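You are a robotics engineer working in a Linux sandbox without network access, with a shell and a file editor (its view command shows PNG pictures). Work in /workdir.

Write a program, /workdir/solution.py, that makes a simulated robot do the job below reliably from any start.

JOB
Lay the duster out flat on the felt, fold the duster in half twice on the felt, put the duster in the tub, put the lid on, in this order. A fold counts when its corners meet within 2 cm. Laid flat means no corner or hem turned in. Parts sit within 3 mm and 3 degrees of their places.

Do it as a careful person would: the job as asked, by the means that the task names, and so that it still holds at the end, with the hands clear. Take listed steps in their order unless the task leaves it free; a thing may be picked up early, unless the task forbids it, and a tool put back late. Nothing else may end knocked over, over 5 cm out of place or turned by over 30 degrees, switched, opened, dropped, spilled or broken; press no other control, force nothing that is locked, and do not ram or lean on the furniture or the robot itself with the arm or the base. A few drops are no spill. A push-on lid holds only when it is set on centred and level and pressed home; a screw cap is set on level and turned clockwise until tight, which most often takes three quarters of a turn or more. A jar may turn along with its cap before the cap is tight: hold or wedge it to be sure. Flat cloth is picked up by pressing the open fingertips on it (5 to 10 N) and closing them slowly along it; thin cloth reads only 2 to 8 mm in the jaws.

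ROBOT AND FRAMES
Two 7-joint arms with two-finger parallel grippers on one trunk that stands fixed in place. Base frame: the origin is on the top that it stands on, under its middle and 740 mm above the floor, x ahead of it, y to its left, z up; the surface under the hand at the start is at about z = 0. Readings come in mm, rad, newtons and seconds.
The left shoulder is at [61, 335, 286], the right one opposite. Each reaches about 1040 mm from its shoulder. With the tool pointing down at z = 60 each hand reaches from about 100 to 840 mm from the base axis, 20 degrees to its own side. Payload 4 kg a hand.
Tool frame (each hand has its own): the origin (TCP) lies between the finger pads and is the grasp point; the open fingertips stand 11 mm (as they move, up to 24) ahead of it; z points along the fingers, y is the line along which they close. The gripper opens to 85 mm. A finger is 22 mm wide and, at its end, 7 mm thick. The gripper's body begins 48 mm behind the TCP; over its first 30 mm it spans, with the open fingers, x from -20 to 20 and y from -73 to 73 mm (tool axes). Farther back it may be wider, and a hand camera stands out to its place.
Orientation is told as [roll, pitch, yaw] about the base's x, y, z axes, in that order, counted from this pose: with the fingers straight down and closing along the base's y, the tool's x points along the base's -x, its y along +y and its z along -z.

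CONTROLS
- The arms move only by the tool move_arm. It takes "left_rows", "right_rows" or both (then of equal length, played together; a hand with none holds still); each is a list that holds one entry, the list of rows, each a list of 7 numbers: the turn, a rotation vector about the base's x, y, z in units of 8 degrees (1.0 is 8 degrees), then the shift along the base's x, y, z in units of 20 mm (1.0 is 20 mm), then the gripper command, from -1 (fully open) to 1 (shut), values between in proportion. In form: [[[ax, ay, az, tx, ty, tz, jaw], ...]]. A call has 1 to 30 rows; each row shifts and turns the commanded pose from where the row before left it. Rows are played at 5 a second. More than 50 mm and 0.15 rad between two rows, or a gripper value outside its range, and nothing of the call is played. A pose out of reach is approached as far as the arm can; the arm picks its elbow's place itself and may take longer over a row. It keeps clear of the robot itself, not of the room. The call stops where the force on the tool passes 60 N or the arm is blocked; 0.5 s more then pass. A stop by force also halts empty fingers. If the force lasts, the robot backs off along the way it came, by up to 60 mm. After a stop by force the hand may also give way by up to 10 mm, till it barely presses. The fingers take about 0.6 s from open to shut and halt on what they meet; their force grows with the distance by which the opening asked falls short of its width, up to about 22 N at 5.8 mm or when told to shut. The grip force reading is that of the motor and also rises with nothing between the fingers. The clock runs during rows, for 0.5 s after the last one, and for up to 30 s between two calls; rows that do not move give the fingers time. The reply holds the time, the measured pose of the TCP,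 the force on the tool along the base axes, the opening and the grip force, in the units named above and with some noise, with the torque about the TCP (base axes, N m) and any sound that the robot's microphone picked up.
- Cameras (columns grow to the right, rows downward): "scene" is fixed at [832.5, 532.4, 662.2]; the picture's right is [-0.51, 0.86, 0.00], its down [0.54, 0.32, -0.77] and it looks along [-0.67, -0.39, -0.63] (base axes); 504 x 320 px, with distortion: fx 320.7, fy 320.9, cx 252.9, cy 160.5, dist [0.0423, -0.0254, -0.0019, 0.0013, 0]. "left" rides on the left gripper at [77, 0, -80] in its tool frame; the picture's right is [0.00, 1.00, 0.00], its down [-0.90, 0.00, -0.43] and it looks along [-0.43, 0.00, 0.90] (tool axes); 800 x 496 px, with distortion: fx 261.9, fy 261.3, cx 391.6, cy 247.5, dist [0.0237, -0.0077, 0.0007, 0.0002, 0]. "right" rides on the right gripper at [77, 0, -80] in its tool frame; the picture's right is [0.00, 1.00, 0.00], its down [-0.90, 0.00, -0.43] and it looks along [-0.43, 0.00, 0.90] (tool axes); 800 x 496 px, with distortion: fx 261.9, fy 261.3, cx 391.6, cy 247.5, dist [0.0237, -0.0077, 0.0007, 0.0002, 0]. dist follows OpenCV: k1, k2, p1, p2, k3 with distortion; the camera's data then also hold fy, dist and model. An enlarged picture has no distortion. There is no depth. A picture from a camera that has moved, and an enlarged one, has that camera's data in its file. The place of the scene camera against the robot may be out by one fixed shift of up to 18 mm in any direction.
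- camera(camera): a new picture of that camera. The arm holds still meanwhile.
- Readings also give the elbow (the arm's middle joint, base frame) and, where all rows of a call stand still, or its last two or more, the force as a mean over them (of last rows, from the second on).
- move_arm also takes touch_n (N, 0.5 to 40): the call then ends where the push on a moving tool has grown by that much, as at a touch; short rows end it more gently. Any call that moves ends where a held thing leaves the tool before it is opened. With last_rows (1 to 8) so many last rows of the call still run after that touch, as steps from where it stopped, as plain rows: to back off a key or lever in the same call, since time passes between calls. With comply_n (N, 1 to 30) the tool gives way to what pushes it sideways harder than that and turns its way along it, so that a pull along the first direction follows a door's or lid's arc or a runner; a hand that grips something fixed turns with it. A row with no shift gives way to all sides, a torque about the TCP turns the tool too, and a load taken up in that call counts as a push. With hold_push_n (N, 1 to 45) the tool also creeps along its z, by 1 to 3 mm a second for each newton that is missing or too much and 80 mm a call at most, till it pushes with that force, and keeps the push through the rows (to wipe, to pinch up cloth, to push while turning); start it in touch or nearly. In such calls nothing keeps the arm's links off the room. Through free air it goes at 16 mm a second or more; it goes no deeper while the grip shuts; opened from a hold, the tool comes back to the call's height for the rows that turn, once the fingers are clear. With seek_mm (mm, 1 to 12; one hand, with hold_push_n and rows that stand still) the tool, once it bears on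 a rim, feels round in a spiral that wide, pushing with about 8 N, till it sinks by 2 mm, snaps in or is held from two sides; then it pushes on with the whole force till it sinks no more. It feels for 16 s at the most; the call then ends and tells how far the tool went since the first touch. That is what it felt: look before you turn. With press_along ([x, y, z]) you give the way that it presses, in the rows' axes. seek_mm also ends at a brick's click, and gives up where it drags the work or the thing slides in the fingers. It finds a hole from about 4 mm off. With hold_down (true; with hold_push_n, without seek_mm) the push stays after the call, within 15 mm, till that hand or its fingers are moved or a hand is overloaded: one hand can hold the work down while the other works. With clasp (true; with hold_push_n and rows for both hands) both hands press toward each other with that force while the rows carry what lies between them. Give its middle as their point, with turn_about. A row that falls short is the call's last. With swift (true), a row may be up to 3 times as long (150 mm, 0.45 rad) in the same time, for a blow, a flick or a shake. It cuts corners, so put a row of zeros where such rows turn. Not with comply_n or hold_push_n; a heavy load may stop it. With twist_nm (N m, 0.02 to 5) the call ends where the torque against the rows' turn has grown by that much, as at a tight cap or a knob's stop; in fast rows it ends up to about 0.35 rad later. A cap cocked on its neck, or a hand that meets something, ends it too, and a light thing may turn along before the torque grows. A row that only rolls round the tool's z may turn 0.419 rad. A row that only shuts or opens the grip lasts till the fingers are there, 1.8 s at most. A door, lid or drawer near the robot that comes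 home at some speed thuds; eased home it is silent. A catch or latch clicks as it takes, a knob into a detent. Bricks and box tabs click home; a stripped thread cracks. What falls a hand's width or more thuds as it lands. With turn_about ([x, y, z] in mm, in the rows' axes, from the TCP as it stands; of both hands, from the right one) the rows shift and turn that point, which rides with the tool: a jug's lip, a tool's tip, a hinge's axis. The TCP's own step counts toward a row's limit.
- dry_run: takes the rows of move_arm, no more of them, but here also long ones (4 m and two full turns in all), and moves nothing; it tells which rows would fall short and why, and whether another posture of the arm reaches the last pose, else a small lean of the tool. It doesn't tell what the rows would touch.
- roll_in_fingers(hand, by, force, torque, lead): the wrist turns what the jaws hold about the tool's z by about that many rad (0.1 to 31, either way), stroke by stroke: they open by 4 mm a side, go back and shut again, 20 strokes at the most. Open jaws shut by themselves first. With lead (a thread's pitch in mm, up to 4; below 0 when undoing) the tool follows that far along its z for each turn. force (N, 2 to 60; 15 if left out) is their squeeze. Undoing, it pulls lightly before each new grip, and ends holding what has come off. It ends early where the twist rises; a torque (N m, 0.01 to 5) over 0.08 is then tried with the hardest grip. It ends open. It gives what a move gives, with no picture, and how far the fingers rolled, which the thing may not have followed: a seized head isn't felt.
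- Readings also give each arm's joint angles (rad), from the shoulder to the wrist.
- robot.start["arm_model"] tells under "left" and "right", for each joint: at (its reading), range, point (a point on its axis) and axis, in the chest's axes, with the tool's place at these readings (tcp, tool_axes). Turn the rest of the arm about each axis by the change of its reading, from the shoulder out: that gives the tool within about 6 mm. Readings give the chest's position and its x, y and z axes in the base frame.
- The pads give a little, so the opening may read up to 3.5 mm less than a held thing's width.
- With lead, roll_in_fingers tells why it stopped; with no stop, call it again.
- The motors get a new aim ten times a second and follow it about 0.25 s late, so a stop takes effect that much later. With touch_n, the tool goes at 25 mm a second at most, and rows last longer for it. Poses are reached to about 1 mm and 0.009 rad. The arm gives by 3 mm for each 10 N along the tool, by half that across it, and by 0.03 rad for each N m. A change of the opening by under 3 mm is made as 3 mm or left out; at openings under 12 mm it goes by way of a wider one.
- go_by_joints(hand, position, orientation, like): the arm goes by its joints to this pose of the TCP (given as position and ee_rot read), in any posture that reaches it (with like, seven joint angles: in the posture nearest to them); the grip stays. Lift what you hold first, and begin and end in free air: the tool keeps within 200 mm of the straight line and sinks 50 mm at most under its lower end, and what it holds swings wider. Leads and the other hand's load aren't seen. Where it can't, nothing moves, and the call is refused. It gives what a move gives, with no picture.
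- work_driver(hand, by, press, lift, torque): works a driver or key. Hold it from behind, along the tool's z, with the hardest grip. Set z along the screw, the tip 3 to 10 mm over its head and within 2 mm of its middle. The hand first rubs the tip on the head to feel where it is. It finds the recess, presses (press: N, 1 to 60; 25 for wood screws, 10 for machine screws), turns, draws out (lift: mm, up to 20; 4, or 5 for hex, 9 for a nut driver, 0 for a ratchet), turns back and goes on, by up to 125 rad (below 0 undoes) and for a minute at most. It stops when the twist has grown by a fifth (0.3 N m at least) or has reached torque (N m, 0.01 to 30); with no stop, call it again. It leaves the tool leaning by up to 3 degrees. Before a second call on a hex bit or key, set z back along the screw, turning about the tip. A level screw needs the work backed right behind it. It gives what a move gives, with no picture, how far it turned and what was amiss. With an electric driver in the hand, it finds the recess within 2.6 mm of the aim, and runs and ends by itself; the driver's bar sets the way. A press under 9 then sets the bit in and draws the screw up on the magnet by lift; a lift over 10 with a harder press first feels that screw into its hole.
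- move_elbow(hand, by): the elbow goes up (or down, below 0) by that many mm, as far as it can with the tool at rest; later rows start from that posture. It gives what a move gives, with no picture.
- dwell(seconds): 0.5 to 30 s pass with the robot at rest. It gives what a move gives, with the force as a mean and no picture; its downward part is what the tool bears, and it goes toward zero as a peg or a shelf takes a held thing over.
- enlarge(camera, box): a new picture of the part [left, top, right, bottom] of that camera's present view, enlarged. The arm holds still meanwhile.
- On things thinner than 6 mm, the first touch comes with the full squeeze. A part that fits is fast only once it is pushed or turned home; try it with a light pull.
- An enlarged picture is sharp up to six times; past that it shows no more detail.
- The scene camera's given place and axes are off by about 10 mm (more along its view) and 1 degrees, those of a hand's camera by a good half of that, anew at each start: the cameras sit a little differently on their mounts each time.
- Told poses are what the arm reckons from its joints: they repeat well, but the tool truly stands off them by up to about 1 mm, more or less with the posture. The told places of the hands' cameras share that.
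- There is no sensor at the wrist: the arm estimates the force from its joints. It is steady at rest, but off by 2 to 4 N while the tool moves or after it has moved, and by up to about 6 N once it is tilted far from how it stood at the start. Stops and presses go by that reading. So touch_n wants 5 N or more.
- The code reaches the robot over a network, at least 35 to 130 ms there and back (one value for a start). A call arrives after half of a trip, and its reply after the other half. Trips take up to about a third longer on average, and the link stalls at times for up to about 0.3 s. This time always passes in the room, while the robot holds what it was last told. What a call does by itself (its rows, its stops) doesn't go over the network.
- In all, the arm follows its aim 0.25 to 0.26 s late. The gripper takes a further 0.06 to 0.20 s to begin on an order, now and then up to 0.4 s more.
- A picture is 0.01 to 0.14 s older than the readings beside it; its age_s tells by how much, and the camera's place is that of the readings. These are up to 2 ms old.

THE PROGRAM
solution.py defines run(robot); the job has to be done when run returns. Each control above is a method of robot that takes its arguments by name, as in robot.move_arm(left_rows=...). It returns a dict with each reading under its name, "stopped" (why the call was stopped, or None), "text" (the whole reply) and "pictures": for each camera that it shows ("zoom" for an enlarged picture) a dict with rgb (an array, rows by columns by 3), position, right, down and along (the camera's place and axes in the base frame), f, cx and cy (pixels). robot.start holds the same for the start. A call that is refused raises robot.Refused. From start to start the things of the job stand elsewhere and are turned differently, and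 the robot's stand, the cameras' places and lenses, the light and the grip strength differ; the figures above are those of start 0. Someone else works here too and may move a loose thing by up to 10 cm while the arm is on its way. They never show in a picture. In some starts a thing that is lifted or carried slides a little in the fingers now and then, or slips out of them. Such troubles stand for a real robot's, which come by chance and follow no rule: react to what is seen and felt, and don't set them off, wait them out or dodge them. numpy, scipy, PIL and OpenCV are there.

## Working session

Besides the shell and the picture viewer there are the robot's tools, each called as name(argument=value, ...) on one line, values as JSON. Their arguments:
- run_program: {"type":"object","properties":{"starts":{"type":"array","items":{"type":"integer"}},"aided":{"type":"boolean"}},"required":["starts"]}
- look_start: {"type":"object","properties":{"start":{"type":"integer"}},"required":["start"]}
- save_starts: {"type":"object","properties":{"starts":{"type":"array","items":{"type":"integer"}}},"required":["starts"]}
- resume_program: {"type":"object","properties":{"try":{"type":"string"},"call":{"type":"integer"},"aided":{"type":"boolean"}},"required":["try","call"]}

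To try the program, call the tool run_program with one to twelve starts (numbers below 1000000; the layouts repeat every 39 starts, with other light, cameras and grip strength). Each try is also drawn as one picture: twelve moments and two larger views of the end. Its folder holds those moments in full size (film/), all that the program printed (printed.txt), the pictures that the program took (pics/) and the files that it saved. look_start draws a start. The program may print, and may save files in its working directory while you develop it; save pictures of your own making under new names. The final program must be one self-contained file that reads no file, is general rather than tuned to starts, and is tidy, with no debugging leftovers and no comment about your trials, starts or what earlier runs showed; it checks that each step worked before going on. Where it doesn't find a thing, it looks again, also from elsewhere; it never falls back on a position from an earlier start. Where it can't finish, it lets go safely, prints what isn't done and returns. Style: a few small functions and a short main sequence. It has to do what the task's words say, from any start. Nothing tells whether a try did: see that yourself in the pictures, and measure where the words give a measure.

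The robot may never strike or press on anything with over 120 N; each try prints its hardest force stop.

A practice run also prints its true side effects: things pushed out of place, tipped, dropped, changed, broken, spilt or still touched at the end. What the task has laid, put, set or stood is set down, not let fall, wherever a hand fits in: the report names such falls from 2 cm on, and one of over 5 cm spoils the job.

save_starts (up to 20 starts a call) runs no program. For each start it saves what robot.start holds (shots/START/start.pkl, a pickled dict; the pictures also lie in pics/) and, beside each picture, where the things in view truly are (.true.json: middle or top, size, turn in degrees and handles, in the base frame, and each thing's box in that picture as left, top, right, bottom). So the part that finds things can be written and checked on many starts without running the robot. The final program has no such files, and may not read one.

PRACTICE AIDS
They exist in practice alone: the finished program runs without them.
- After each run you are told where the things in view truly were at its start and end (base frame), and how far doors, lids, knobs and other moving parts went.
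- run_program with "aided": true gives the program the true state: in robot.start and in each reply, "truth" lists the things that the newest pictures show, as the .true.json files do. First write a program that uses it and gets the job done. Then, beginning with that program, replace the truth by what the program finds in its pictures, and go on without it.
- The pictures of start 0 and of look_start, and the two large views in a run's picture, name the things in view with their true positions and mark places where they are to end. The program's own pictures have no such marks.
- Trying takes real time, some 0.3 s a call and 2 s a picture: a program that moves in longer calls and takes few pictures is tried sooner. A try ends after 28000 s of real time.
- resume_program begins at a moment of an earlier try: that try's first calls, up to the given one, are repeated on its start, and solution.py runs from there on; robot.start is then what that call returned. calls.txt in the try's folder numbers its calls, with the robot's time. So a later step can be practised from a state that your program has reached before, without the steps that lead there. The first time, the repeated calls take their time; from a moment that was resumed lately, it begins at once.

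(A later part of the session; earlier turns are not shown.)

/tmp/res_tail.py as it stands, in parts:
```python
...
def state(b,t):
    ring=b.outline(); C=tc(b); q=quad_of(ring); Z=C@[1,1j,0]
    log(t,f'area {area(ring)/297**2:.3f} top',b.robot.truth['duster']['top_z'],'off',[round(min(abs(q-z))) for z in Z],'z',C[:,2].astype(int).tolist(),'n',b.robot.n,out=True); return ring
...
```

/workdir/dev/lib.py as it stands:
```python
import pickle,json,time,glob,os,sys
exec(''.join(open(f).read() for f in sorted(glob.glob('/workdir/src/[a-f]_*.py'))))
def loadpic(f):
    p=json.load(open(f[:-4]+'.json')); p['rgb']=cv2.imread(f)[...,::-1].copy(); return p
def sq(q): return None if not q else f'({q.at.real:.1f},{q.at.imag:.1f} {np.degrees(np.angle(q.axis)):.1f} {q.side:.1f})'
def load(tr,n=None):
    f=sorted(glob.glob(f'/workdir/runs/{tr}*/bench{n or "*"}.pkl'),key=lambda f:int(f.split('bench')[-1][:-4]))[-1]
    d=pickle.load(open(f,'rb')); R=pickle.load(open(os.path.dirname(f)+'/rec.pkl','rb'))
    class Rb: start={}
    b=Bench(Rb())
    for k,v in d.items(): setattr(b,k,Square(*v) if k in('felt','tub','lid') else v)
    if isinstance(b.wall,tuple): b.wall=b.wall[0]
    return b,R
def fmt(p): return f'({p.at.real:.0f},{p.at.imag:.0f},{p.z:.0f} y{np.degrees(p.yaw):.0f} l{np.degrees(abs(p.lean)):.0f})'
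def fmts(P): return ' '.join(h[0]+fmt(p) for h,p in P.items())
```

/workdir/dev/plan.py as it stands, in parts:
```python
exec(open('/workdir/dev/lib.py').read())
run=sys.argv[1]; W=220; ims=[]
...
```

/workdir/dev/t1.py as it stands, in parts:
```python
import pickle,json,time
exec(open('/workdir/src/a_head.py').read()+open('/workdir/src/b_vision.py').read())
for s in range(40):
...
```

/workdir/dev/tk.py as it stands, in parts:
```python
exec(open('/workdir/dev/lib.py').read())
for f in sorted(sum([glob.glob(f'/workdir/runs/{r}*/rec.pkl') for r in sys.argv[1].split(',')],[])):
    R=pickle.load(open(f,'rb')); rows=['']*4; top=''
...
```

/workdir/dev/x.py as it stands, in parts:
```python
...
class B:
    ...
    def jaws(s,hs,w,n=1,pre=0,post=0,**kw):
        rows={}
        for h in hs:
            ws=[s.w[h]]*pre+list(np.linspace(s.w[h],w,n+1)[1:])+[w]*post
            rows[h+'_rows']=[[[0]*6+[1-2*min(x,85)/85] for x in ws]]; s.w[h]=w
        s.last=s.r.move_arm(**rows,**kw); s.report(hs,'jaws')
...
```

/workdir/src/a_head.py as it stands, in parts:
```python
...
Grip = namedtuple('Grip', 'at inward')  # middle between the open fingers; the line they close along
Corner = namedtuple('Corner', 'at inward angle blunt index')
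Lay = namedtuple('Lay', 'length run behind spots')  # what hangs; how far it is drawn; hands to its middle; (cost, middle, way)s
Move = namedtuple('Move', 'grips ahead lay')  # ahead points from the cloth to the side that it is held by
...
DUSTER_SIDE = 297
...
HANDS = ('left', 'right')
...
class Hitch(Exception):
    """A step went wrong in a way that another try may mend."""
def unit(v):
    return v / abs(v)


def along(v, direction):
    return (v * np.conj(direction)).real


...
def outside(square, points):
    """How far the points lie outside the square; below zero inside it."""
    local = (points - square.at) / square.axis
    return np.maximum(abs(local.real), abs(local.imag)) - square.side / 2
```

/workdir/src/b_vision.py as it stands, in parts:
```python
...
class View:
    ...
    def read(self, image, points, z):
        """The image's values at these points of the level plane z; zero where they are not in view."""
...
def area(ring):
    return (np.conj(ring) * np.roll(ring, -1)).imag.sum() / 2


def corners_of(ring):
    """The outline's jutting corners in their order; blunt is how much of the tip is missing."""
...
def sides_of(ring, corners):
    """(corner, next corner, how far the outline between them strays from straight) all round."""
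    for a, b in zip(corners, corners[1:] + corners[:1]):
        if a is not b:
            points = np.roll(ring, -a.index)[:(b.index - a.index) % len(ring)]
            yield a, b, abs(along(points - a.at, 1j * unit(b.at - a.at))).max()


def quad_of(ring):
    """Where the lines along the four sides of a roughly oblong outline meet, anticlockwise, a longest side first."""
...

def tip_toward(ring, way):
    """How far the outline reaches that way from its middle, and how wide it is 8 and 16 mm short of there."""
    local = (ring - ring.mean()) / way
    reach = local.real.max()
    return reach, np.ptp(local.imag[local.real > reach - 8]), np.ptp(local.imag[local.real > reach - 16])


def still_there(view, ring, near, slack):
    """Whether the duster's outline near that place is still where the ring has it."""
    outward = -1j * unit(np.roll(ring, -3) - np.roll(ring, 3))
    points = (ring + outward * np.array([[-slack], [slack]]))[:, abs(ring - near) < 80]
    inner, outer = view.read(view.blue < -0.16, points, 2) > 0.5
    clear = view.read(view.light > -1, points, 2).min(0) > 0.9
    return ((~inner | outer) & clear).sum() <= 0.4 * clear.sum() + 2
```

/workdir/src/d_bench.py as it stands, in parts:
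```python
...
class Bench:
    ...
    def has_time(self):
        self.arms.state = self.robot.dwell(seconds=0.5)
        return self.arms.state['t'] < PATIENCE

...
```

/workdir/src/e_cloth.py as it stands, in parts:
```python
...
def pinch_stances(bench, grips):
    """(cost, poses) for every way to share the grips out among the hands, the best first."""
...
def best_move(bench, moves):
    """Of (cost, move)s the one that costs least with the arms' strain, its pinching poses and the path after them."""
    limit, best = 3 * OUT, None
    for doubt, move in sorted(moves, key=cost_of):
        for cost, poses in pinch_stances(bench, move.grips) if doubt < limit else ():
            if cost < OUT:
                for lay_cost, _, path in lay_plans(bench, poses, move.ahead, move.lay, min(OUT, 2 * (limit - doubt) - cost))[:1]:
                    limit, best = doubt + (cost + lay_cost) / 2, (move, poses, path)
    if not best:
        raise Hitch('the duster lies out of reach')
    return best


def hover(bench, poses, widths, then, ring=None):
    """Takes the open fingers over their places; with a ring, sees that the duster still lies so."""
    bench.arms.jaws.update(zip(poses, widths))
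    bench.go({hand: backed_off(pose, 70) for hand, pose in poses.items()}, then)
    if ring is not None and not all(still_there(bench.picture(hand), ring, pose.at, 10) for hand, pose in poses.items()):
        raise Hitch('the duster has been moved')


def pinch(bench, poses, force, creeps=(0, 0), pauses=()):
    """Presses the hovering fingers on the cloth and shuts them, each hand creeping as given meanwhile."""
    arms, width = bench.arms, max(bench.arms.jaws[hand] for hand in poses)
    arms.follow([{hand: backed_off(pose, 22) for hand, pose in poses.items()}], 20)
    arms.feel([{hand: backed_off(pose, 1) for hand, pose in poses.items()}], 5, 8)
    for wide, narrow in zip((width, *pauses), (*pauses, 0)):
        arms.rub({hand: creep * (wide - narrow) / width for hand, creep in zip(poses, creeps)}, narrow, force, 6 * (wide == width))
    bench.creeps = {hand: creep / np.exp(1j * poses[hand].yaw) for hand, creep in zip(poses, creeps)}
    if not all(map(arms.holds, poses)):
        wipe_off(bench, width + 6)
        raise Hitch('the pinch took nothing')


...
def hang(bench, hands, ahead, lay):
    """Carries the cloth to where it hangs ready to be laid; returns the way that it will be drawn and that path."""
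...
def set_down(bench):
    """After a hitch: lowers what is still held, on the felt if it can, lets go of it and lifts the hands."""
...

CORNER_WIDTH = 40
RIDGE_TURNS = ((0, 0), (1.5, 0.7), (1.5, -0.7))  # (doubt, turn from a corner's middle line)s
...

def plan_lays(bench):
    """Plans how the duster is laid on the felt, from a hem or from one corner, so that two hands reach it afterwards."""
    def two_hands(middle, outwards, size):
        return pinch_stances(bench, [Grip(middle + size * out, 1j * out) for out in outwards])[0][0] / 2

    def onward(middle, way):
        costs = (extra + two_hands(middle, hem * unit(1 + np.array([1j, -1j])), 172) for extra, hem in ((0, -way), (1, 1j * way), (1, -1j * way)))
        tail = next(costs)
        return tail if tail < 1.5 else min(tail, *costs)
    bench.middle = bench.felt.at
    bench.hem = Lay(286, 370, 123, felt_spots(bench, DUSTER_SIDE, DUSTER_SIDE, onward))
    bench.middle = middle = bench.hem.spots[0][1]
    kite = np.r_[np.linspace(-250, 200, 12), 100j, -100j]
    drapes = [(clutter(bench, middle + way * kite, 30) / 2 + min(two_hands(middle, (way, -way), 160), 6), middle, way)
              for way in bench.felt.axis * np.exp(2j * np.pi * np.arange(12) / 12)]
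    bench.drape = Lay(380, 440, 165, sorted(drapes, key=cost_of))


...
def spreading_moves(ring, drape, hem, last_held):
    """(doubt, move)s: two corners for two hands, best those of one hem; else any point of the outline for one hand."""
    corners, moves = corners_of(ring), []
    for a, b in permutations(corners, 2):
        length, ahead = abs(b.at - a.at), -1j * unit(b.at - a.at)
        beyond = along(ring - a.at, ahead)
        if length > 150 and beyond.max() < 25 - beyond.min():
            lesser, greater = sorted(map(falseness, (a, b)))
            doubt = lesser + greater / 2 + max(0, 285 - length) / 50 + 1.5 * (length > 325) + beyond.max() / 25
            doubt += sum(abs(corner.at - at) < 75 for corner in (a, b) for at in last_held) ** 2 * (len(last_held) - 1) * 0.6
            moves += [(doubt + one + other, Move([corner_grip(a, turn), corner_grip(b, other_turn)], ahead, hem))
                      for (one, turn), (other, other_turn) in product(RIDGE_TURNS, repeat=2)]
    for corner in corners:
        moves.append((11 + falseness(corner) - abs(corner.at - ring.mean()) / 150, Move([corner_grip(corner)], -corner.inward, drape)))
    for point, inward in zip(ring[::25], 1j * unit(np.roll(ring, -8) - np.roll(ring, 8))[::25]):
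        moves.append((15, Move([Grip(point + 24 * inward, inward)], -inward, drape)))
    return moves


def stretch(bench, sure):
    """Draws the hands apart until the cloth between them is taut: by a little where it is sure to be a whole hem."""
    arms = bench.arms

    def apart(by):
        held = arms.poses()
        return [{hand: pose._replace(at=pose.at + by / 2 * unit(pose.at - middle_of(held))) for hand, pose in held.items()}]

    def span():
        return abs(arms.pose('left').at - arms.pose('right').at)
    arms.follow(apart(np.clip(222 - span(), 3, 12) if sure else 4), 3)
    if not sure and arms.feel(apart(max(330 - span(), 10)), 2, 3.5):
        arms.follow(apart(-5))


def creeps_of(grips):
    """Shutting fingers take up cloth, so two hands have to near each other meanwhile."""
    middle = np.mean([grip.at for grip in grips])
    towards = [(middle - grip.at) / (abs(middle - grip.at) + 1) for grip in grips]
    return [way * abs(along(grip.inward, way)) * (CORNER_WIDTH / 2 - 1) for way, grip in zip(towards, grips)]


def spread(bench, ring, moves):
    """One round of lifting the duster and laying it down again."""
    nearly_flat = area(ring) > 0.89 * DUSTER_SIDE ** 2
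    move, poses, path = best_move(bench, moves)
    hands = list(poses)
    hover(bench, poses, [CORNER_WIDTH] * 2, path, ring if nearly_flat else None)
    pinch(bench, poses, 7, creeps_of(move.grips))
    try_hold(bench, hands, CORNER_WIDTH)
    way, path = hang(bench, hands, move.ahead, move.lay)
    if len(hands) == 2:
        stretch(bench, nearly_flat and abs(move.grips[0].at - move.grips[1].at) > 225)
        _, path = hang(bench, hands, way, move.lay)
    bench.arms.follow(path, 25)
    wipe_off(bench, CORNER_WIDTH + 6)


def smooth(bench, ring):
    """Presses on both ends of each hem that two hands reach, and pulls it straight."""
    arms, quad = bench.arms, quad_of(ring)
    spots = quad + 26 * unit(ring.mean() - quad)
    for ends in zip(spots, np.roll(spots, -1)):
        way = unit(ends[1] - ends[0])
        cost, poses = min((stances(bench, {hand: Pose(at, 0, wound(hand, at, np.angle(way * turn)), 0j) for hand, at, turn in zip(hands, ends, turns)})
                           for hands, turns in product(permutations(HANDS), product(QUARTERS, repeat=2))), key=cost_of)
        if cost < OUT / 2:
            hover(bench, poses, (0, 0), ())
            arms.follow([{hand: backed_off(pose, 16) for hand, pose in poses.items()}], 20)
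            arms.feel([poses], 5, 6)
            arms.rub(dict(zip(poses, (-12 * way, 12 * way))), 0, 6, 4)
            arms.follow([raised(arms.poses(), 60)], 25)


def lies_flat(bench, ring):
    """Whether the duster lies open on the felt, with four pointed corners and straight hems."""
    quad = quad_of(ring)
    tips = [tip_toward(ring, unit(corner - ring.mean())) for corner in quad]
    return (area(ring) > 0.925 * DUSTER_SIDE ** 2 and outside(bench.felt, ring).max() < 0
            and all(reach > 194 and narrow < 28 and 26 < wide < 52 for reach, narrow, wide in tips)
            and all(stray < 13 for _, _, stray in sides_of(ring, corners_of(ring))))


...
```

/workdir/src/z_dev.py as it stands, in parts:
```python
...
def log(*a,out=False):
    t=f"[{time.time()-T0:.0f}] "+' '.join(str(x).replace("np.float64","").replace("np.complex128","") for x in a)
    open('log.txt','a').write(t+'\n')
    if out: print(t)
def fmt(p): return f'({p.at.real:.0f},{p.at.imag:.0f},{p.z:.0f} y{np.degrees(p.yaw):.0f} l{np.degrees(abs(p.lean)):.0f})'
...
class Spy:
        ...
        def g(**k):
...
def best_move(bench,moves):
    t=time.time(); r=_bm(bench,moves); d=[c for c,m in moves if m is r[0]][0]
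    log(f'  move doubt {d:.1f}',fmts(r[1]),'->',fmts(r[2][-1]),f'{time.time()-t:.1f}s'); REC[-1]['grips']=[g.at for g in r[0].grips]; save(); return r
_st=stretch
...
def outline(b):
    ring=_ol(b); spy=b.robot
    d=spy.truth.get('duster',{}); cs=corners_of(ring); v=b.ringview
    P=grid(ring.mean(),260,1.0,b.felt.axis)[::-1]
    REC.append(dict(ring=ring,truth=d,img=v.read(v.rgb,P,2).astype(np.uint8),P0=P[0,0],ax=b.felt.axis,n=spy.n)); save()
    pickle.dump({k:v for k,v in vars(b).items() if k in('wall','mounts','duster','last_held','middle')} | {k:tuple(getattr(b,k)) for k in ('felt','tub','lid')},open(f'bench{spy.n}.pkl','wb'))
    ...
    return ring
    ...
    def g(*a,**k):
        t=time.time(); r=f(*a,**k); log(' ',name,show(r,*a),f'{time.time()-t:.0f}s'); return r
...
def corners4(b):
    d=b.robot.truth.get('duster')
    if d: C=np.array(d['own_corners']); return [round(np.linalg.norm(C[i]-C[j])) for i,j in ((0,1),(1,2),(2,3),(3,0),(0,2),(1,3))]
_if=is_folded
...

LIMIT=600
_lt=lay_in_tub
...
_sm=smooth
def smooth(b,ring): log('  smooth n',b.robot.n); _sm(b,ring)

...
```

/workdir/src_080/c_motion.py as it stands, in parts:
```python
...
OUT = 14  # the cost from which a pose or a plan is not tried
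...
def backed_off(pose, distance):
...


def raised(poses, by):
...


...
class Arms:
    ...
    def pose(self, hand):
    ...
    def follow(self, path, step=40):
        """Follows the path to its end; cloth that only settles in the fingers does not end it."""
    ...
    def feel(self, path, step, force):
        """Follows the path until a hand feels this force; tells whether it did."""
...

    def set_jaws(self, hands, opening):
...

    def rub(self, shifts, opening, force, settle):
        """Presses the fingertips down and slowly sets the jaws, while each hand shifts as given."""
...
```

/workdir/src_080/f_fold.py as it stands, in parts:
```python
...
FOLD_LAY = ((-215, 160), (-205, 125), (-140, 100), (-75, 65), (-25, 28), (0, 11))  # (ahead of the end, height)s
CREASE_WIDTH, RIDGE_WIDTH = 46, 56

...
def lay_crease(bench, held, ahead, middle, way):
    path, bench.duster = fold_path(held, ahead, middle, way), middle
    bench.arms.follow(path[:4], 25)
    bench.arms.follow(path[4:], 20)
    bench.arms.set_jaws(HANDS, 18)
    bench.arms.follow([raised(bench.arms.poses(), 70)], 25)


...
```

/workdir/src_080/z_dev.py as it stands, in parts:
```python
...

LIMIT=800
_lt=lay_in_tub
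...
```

View /workdir/view/m.png

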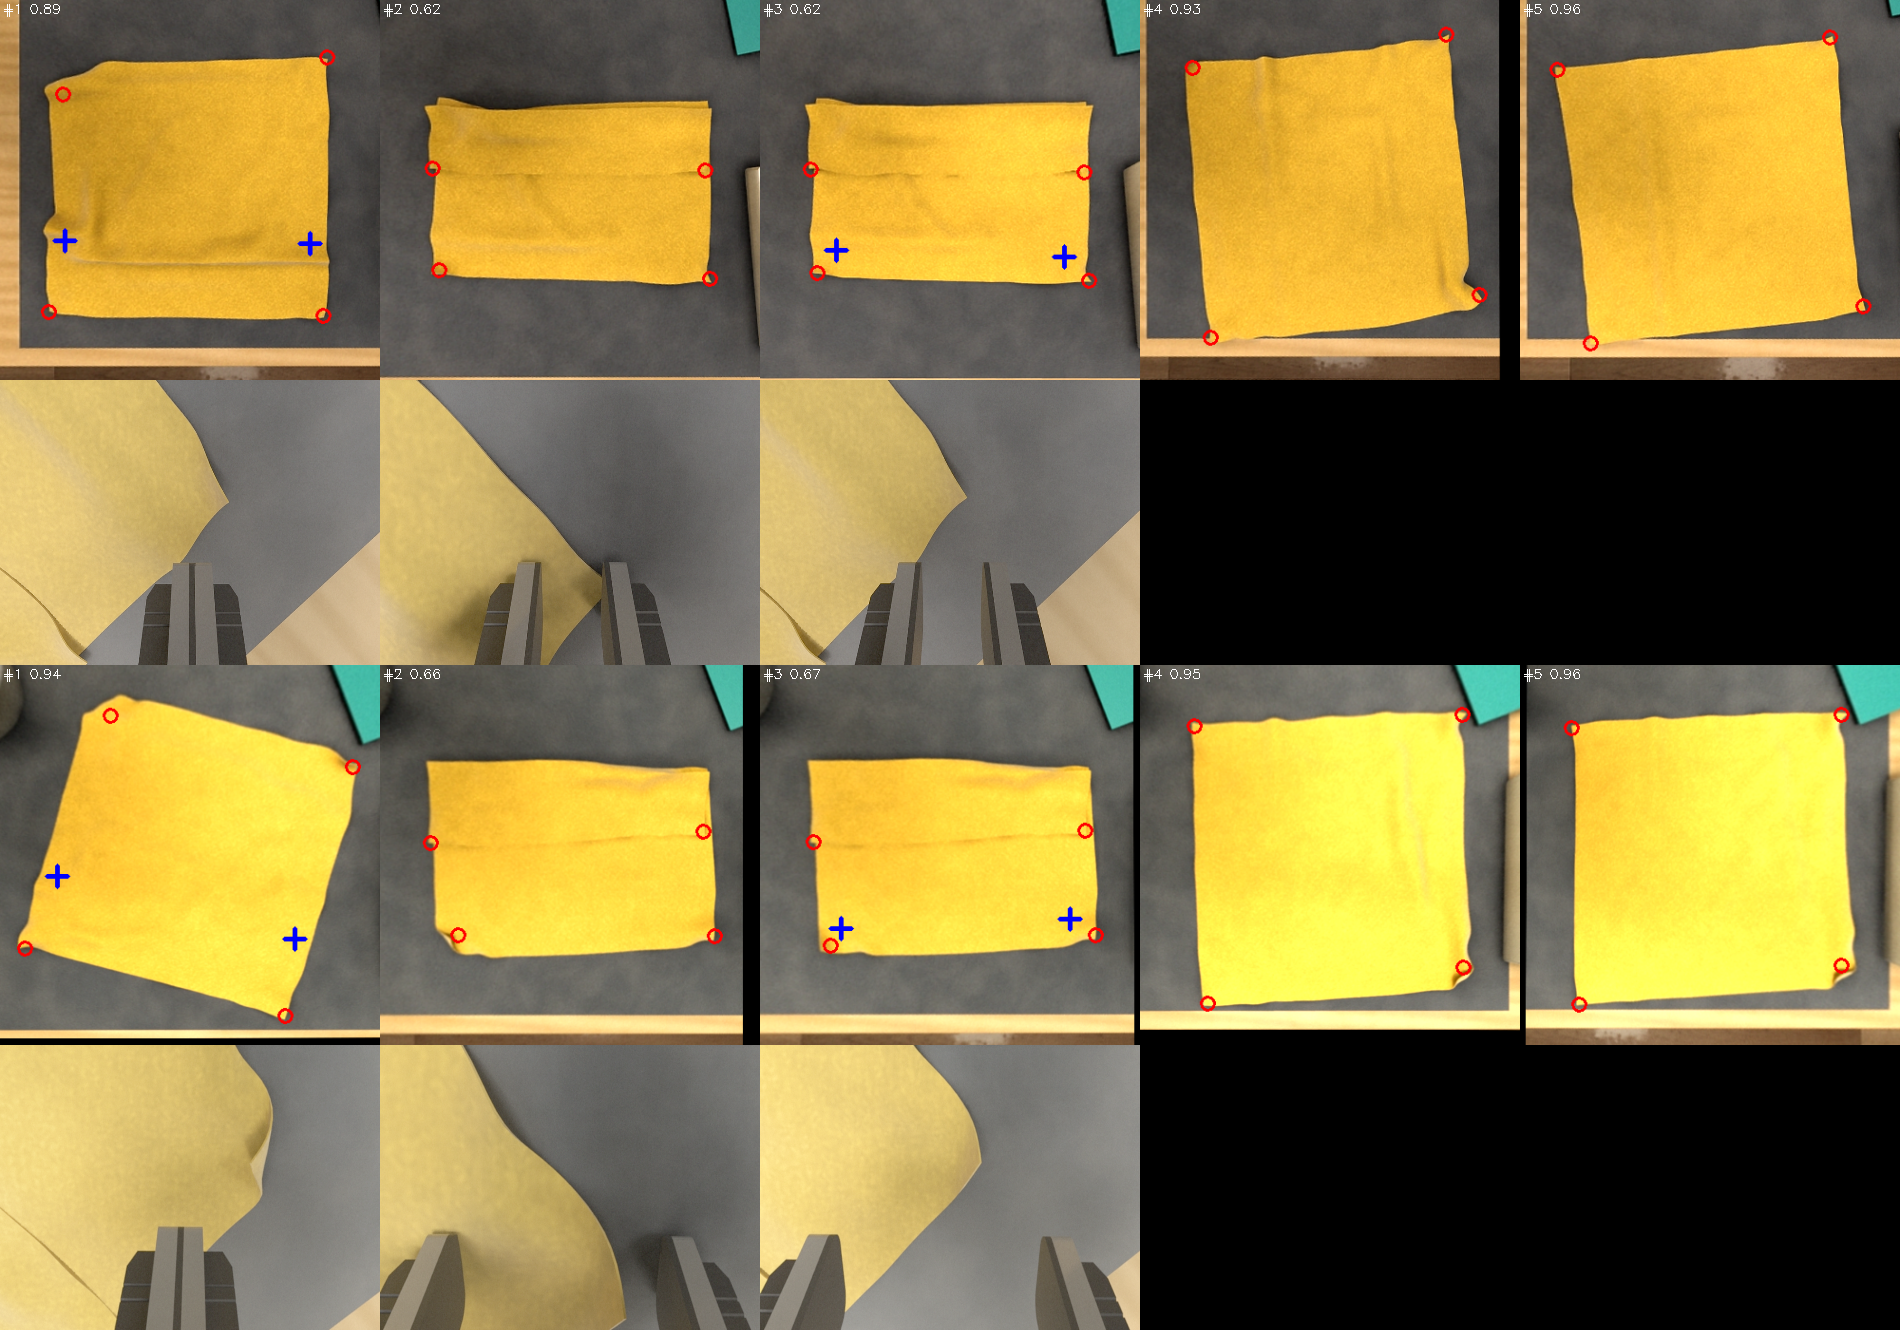

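```bash
cd /workdir; cat > dev/hq.py <<'E'
exec(open('/workdir/dev/lib.py').read())
import collections
D=[]
for f in sorted(sum([glob.glob(f'/workdir/runs/{r}*/rec.pkl') for r in sys.argv[1].split(',')],[])):
    for r in pickle.load(open(f,'rb')):
        ring=r['ring']
        if area(ring)<0.85*297**2 or not r['truth'].get('own_corners'): continue
        C=np.array(r['truth']['own_corners']); Z=C@[1,1j,0]; q=quad_of(ring)
        for k in range(4):
            j=np.argmin(abs(q-Z[k])); u=unit(unit(q[j-1]-q[j])+unit(q[(j+1)%4]-q[j])); h=along(ring-q[j],u).min()
            reach,n8,n16=tip_toward(ring,-u)
            D.append((h,abs(q[j]-Z[k]),C[k,2],n8,n16,reach,k))
D=np.array(D)
im=np.full((620,1300,3),255,np.uint8)
for h,o,z,n8,n16,reach,k in D:
    col=(0,0,255) if z>7 else (255,0,0)
    cv2.circle(im,(int(100+h*12),int(600-o*9)),3,col,-1); cv2.circle(im,(int(650+n8*7),int(600-o*9)),3,col,-1)
for v in range(0,61,10): cv2.line(im,(0,600-v*9),(1300,600-v*9),(200,200,200)); cv2.putText(im,str(v),(0,598-v*9),0,0.4,(0,0,0))
for v in range(-5,41,5): cv2.line(im,(100+v*12,0),(100+v*12,620),(200,200,200)); cv2.putText(im,str(v),(100+v*12,615),0,0.4,(0,0,0))
for v in range(0,91,10): cv2.line(im,(650+v*7,0),(650+v*7,620),(200,200,200)); cv2.putText(im,str(v),(650+v*7,615),0,0.4,(0,0,0))
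cv2.imwrite('/workdir/view/m.png',im); print(len(D))
E
python dev/hq.py 080,093,094,095
```

```text
268
```

View /workdir/view/m.png

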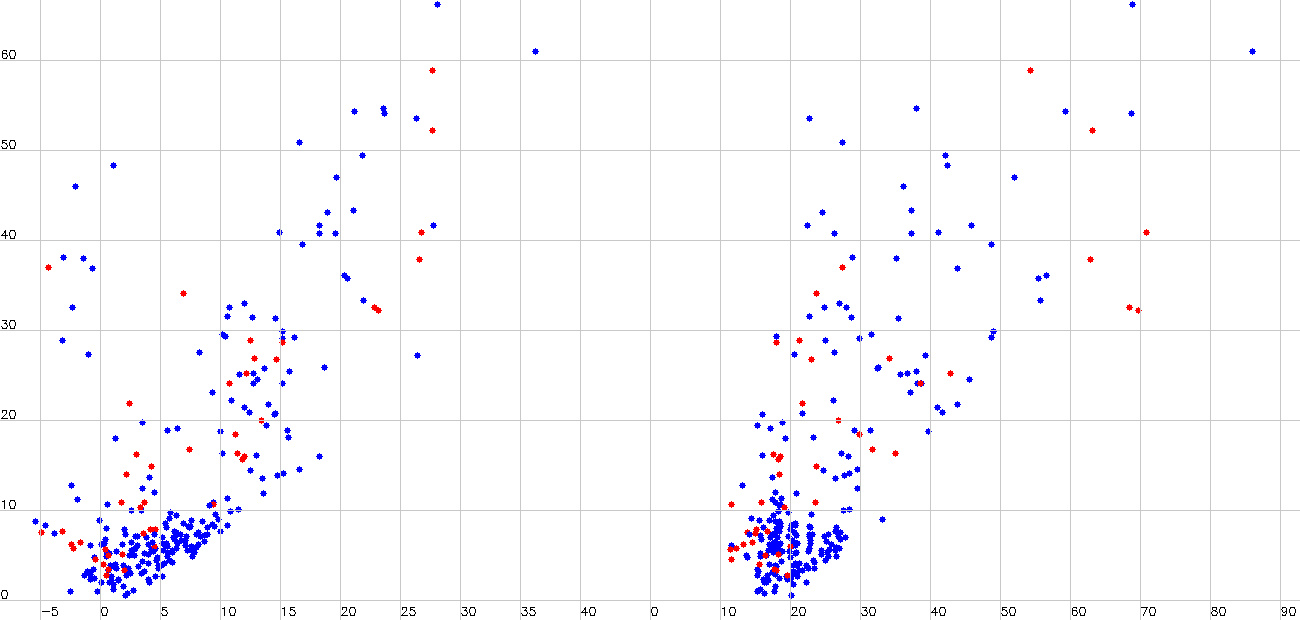

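```bash
cd /workdir; python - <<'E'
p='src/e_cloth.py'; s=open(p).read()
a=s.index('CORNER_WIDTH = 40'); b=s.index('def plan_lays(')
s=s[:a]+'''CORNER_WIDTH, CREASE_WIDTH = 44, 46
RIDGE_TURNS = ((0, 0), (1.5, 0.7), (1.5, -0.7))  # (doubt, turn of the fingers)s
VARIANT = [0]


def corner_grip(corner, other, turn):
    """The grip near a corner that leaves its tip free; the other hand takes the other corner."""
    toward = unit(other.at - corner.at)
    if VARIANT[0]:
        depth = np.clip(38 - corner.blunt - 12 * max(0, corner.angle - np.pi / 2), 28, 38)
        return Grip(corner.at + corner.inward * depth, corner.inward * 1j * np.exp(1j * turn))
    return Grip(corner.at + corner.inward * np.clip(27 - corner.blunt, 20, 26) + 21 * toward, toward * np.exp(1j * turn))


'''+s[b:]
s=s.replace("Move([corner_grip(a, turn), corner_grip(b, other_turn)], ahead, hem)","Move([corner_grip(a, b, turn), corner_grip(b, a, other_turn)], ahead, hem)")
s=s.replace("Move([corner_grip(corner)], -corner.inward, drape)))","Move([Grip(corner.at + 32 * corner.inward, 1j * corner.inward)], -corner.inward, drape)))")
s=s.replace("""    arms.follow(apart(np.clip(222 - span(), 3, 12) if sure else 4), 3)
    if not sure and arms.feel(apart(max(330 - span(), 10)), 2, 3.5):""","""    arms.follow(apart(5), 3)
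    if not sure and arms.feel(apart(max(285 - span(), 4)), 2, 3.5):""")
s=s.replace("abs(move.grips[0].at - move.grips[1].at) > 225","abs(move.grips[0].at - move.grips[1].at) > 200")
s=s.replace("pinch(bench, poses, 7, creeps_of(move.grips))","pinch(bench, poses, 8, creeps_of(move.grips))")
a=s.index('def lies_flat(')
s=s[:a]+'''def turned_in(ring):
    """The corners of the open duster that have no point; each with its place if it had one."""
    quad, found = quad_of(ring), []
    for index, (before, corner, after) in enumerate(zip(np.roll(quad, 1), quad, np.roll(quad, -1))):
        inward = unit(unit(before - corner) + unit(after - corner))
        depth = along(ring - corner, inward)
        if depth.min() > 10 or np.ptp(along(ring[depth < depth.min() + 8], 1j * inward)) > 31:
            found.append(Corner(corner, inward, np.pi / 2, depth.min(), index))
    return found


def sweep_out(bench, ring, corner):
    """Pins the cloth behind a corner with one finger, while the other skims outward and opens what lies folded on top."""
    arms, width = bench.arms, np.clip(2 * corner.blunt + 12, 38, 80)
    cost, poses = pinch_stances(bench, [Grip(corner.at + corner.inward * (width + 6), corner.inward)])[0]
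    if cost < OUT:
        poses = {hand: pose._replace(lean=pose.lean - 0.04 * corner.inward) for hand, pose in poses.items()}
        hover(bench, poses, [0], (), ring)
        touch_down(bench, poses)
        arms.rub({hand: -corner.inward * width / 2 for hand in poses}, width, 5, 4)
        arms.follow([raised(arms.poses(poses), 70)], 25)


def turn_over(bench, ring, corner):
    """Lifts the duster by its sides near a hem that ends in this corner, and lays it on its face."""
    moves, lay = [], Lay(212, 296, 63, bench.hem.spots)
    for first in (corner.index - 1, corner.index):
        a, b, c, d = np.roll(quad_of(ring), -first)
        across, ways = unit(b - a), (unit(d - a), unit(c - b))
        grips = [Grip(a + 80 * ways[0] + 18 * across, ways[0]), Grip(b + 80 * ways[1] - 18 * across, ways[1])]
        moves.append((0, Move(grips, unit(sum(ways)), lay)))
    move, poses, path = best_move(bench, moves)
    hover(bench, poses, [CREASE_WIDTH] * 2, path, ring)
    pinch(bench, poses, 7)
    try_hold(bench, HANDS, CREASE_WIDTH)
    path = hang(bench, HANDS, move.ahead, lay)[1]
    bench.arms.follow(path[:-2] + [raised(path[-1], 9)], 25)
    release_crease(bench)


def release_crease(bench):
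    bench.last_held = [pose.at for pose in bench.arms.poses().values()]
    bench.arms.set_jaws(HANDS, 18)
    bench.arms.follow([raised(bench.arms.poses(), 70)], 25)


def lies_open(bench, ring, share):
    """Whether the duster lies on the felt as a square that covers this share of its full size."""
    quad = quad_of(ring)
    return (area(ring) > share * DUSTER_SIDE ** 2 and outside(bench.felt, ring).max() < 8
            and abs(quad - np.roll(quad, 1)).min() > share * DUSTER_SIDE)


def lies_flat(bench, ring):
    """Whether the duster lies fully open on the felt, with four pointed corners and straight hems."""
    return (lies_open(bench, ring, 0.945) and outside(bench.felt, ring).max() < 0 and not turned_in(ring)
            and all(stray < 12 for _, _, stray in sides_of(ring, corners_of(ring))))


def tidy(bench, ring):
    """Opens the corners of the open duster and straightens its hems; returns its outline then."""
    for _ in range(2):
        if turned_in(ring):
            for corner in turned_in(ring):
                sweep_out(bench, ring, corner)
            ring = bench.outline()
        if not lies_open(bench, ring, 0.86) or any(corner.blunt > 13 for corner in turned_in(ring)):
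            break
        smooth(bench, ring)
        ring = bench.outline()
        if lies_flat(bench, ring) or not lies_open(bench, ring, 0.93):
            break
    return ring


def flatten(bench, ring):
    """Lays the duster out, beginning with this outline, until it lies flat; returns its outline then."""
    hitches = untidy = 0
    while bench.has_time():
        try:
            ring = bench.outline() if ring is None else ring
            if lies_open(bench, ring, 0.86) and not hitches:
                ring = tidy(bench, ring)
                if lies_flat(bench, ring):
                    return ring
                untidy += 1
                if untidy % 2 == 0 and lies_open(bench, ring, 0.86) and turned_in(ring):
                    turn_over(bench, ring, max(turned_in(ring), key=lambda corner: corner.blunt))
                    ring = bench.outline()
            VARIANT[0] = bench.random.integers(2)
            moves = spreading_moves(ring, bench.drape, bench.hem, bench.last_held)
            crowded = 6 * hitches * (outside(bench.felt, ring.mean()) > 0)
            spread(bench, ring, [(doubt + bench.random.normal(0, 0.2 + 0.6 * hitches) + crowded * len(move.grips), move) for doubt, move in moves])
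            hitches = 0
        except Hitch:
            set_down(bench)
            hitches += 1
        ring = None
    raise Hitch('the duster does not come to lie flat')
'''
s=s.replace('''def pinch(bench, poses, force, creeps=(0, 0), pauses=()):
    """Presses the hovering fingers on the cloth and shuts them, each hand creeping as given meanwhile."""
    arms, width = bench.arms, max(bench.arms.jaws[hand] for hand in poses)
    arms.follow([{hand: backed_off(pose, 22) for hand, pose in poses.items()}], 20)
    arms.feel([{hand: backed_off(pose, 1) for hand, pose in poses.items()}], 5, 8)
''','''def touch_down(bench, poses):
    bench.arms.follow([{hand: backed_off(pose, 22) for hand, pose in poses.items()}], 20)
    bench.arms.feel([{hand: backed_off(pose, 1) for hand, pose in poses.items()}], 5, 7)


def pinch(bench, poses, force, creeps=(0, 0), pauses=()):
    """Presses the hovering fingers on the cloth and shuts them, each hand creeping as given meanwhile."""
    arms, width = bench.arms, max(bench.arms.jaws[hand] for hand in poses)
    touch_down(bench, poses)
''')
s=s.replace('''            arms.follow([{hand: backed_off(pose, 16) for hand, pose in poses.items()}], 20)
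            arms.feel([poses], 5, 6)
''','''            touch_down(bench, poses)
''')
s=s.replace("limit, best = 3 * OUT, None","limit, best = min(moves, key=cost_of)[0] + 3 * OUT, None")
open(p,'w').write(s)
p='src/f_fold.py'; s=open(p).read()
s=s.replace("CREASE_WIDTH, RIDGE_WIDTH = 46, 56","RIDGE_WIDTH = 56")
s=s.replace("""    bench.arms.set_jaws(HANDS, 18)
    bench.arms.follow([raised(bench.arms.poses(), 70)], 25)
""","    release_crease(bench)\n")
open(p,'w').write(s)
p='src/b_vision.py'; s=open(p).read()
a=s.index('def tip_toward'); b=s.index('def still_there'); s=s[:a]+s[b:]; open(p,'w').write(s)
p='src/z_dev.py'; s=open(p).read()
s=s.replace("log(f'  move doubt {d:.1f}'","log(f'  move V{VARIANT[0]} doubt {d:.1f}'")
s=s.replace("REC[-1]['grips']=[g.at for g in r[0].grips]","REC[-1]['grips']=[g.at for g in r[0].grips]; REC[-1]['tag']=REC[-1].get('tag','')+f' V{VARIANT[0]}'")
s=s.replace("def smooth(b,ring): log('  smooth n',b.robot.n); _sm(b,ring)","def smooth(b,ring): log('  smooth n',b.robot.n); REC[-1]['tag']='smooth'; _sm(b,ring)")
s+='''
_so=sweep_out
def sweep_out(b,ring,c): log('  sweep n',b.robot.n,round(c.blunt)); REC[-1]['tag']='sweep'; _so(b,ring,c)
_to=turn_over
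def turn_over(b,*a): log('  turn n',b.robot.n); REC[-1]['tag']='turn'; _to(b,*a)
_th=try_hold
def try_hold(b,hands,w):
    A=b.arms; pl=A.play; got=[]
    def play(*a,**k):
        r=pl(*a,**k); got.append([(h[0],A.state[h+'_opening']) for h in hands]); return r
    A.play=play
    try: _th(b,hands,w)
    finally: del A.play; log('  tried',got[0])
_wo=wipe_off
def wipe_off(b,w):
    A=b.arms; log('  wipe',[(h[0],A.state[h+'_opening'],fmt(A.pose(h))) for h in b.creeps]); _wo(b,w)
'''
s=s.replace("LIMIT=600","LIMIT=800")
open(p,'w').write(s)
E
cat > dev/lg.sh <<'E'
#!/bin/bash
# lg.sh RUN starts...
r=$1; shift; for s in "$@"; do echo == $s; grep -a -E '#|pinched|tried|stretch|HITCH|STOP|FOLD|EXC|sweep|smooth|turn n|move V|folded|neat|stow|TRACK' /workdir/runs/${r}_start$s/log.txt | cut -d' ' -f2- | tr -d "()'" | sed 's/ open .*//; s/ area//; s/ t\([0-9]*\) / t\1 /; s/pinched n//; s/move \(V.\) doubt \([0-9.-]*\).*/\1 d\2/; s/, [0-9.-]*, [0-9.-]*\([],]\)/\1/g; s/the //g; s/force on tool passed its limit at//; s/readings are.*//; s/stretch/st/; s/did not get there.*//; s/; commanded.*//; s/EXC SystemErr.*/LIMIT/' | tr '\n' ' ' | sed 's/#/\n#/g' | tr -s ' '| tr -d ',' | cut -c1-190; done
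E
dev/build.sh && python dev/mock.py 3 2>&1 | tail -5 | cut -c1-300
```

```text
Still running in the background as job /tmp/bash_jobs.1000/f8a661929b25 (pid 12425).
```

```bash
J=/tmp/bash_jobs.1000/f8a661929b25; ls $J 2>/dev/null; tail -5 $J/stdout 2>/dev/null; tail -5 $J/stderr 2>/dev/null; ps aux | grep mock | head; kill -- -$(cat $J/pid) 2>/dev/null; cd /workdir; wc -l src/*.py; cat dev/build.sh
```

```text
pid
stderr
stdout
waiter
agent    12574  0.0  0.0   4320  2668 ?        S    04:28   0:00 grep mock
   65 src/a_head.py
  202 src/b_vision.py
  201 src/c_motion.py
  215 src/d_bench.py
  385 src/e_cloth.py
  161 src/f_fold.py
  243 src/f_tub.py
  132 src/z_dev.py
 1604 total
#!/bin/bash
cd /workdir/src; cat a_head.py b_vision.py c_motion.py d_bench.py $(ls e_*.py f_*.py 2>/dev/null) z_dev.py $1 > /workdir/solution.py; python -c "exec(open('/workdir/solution.py').read())"
```

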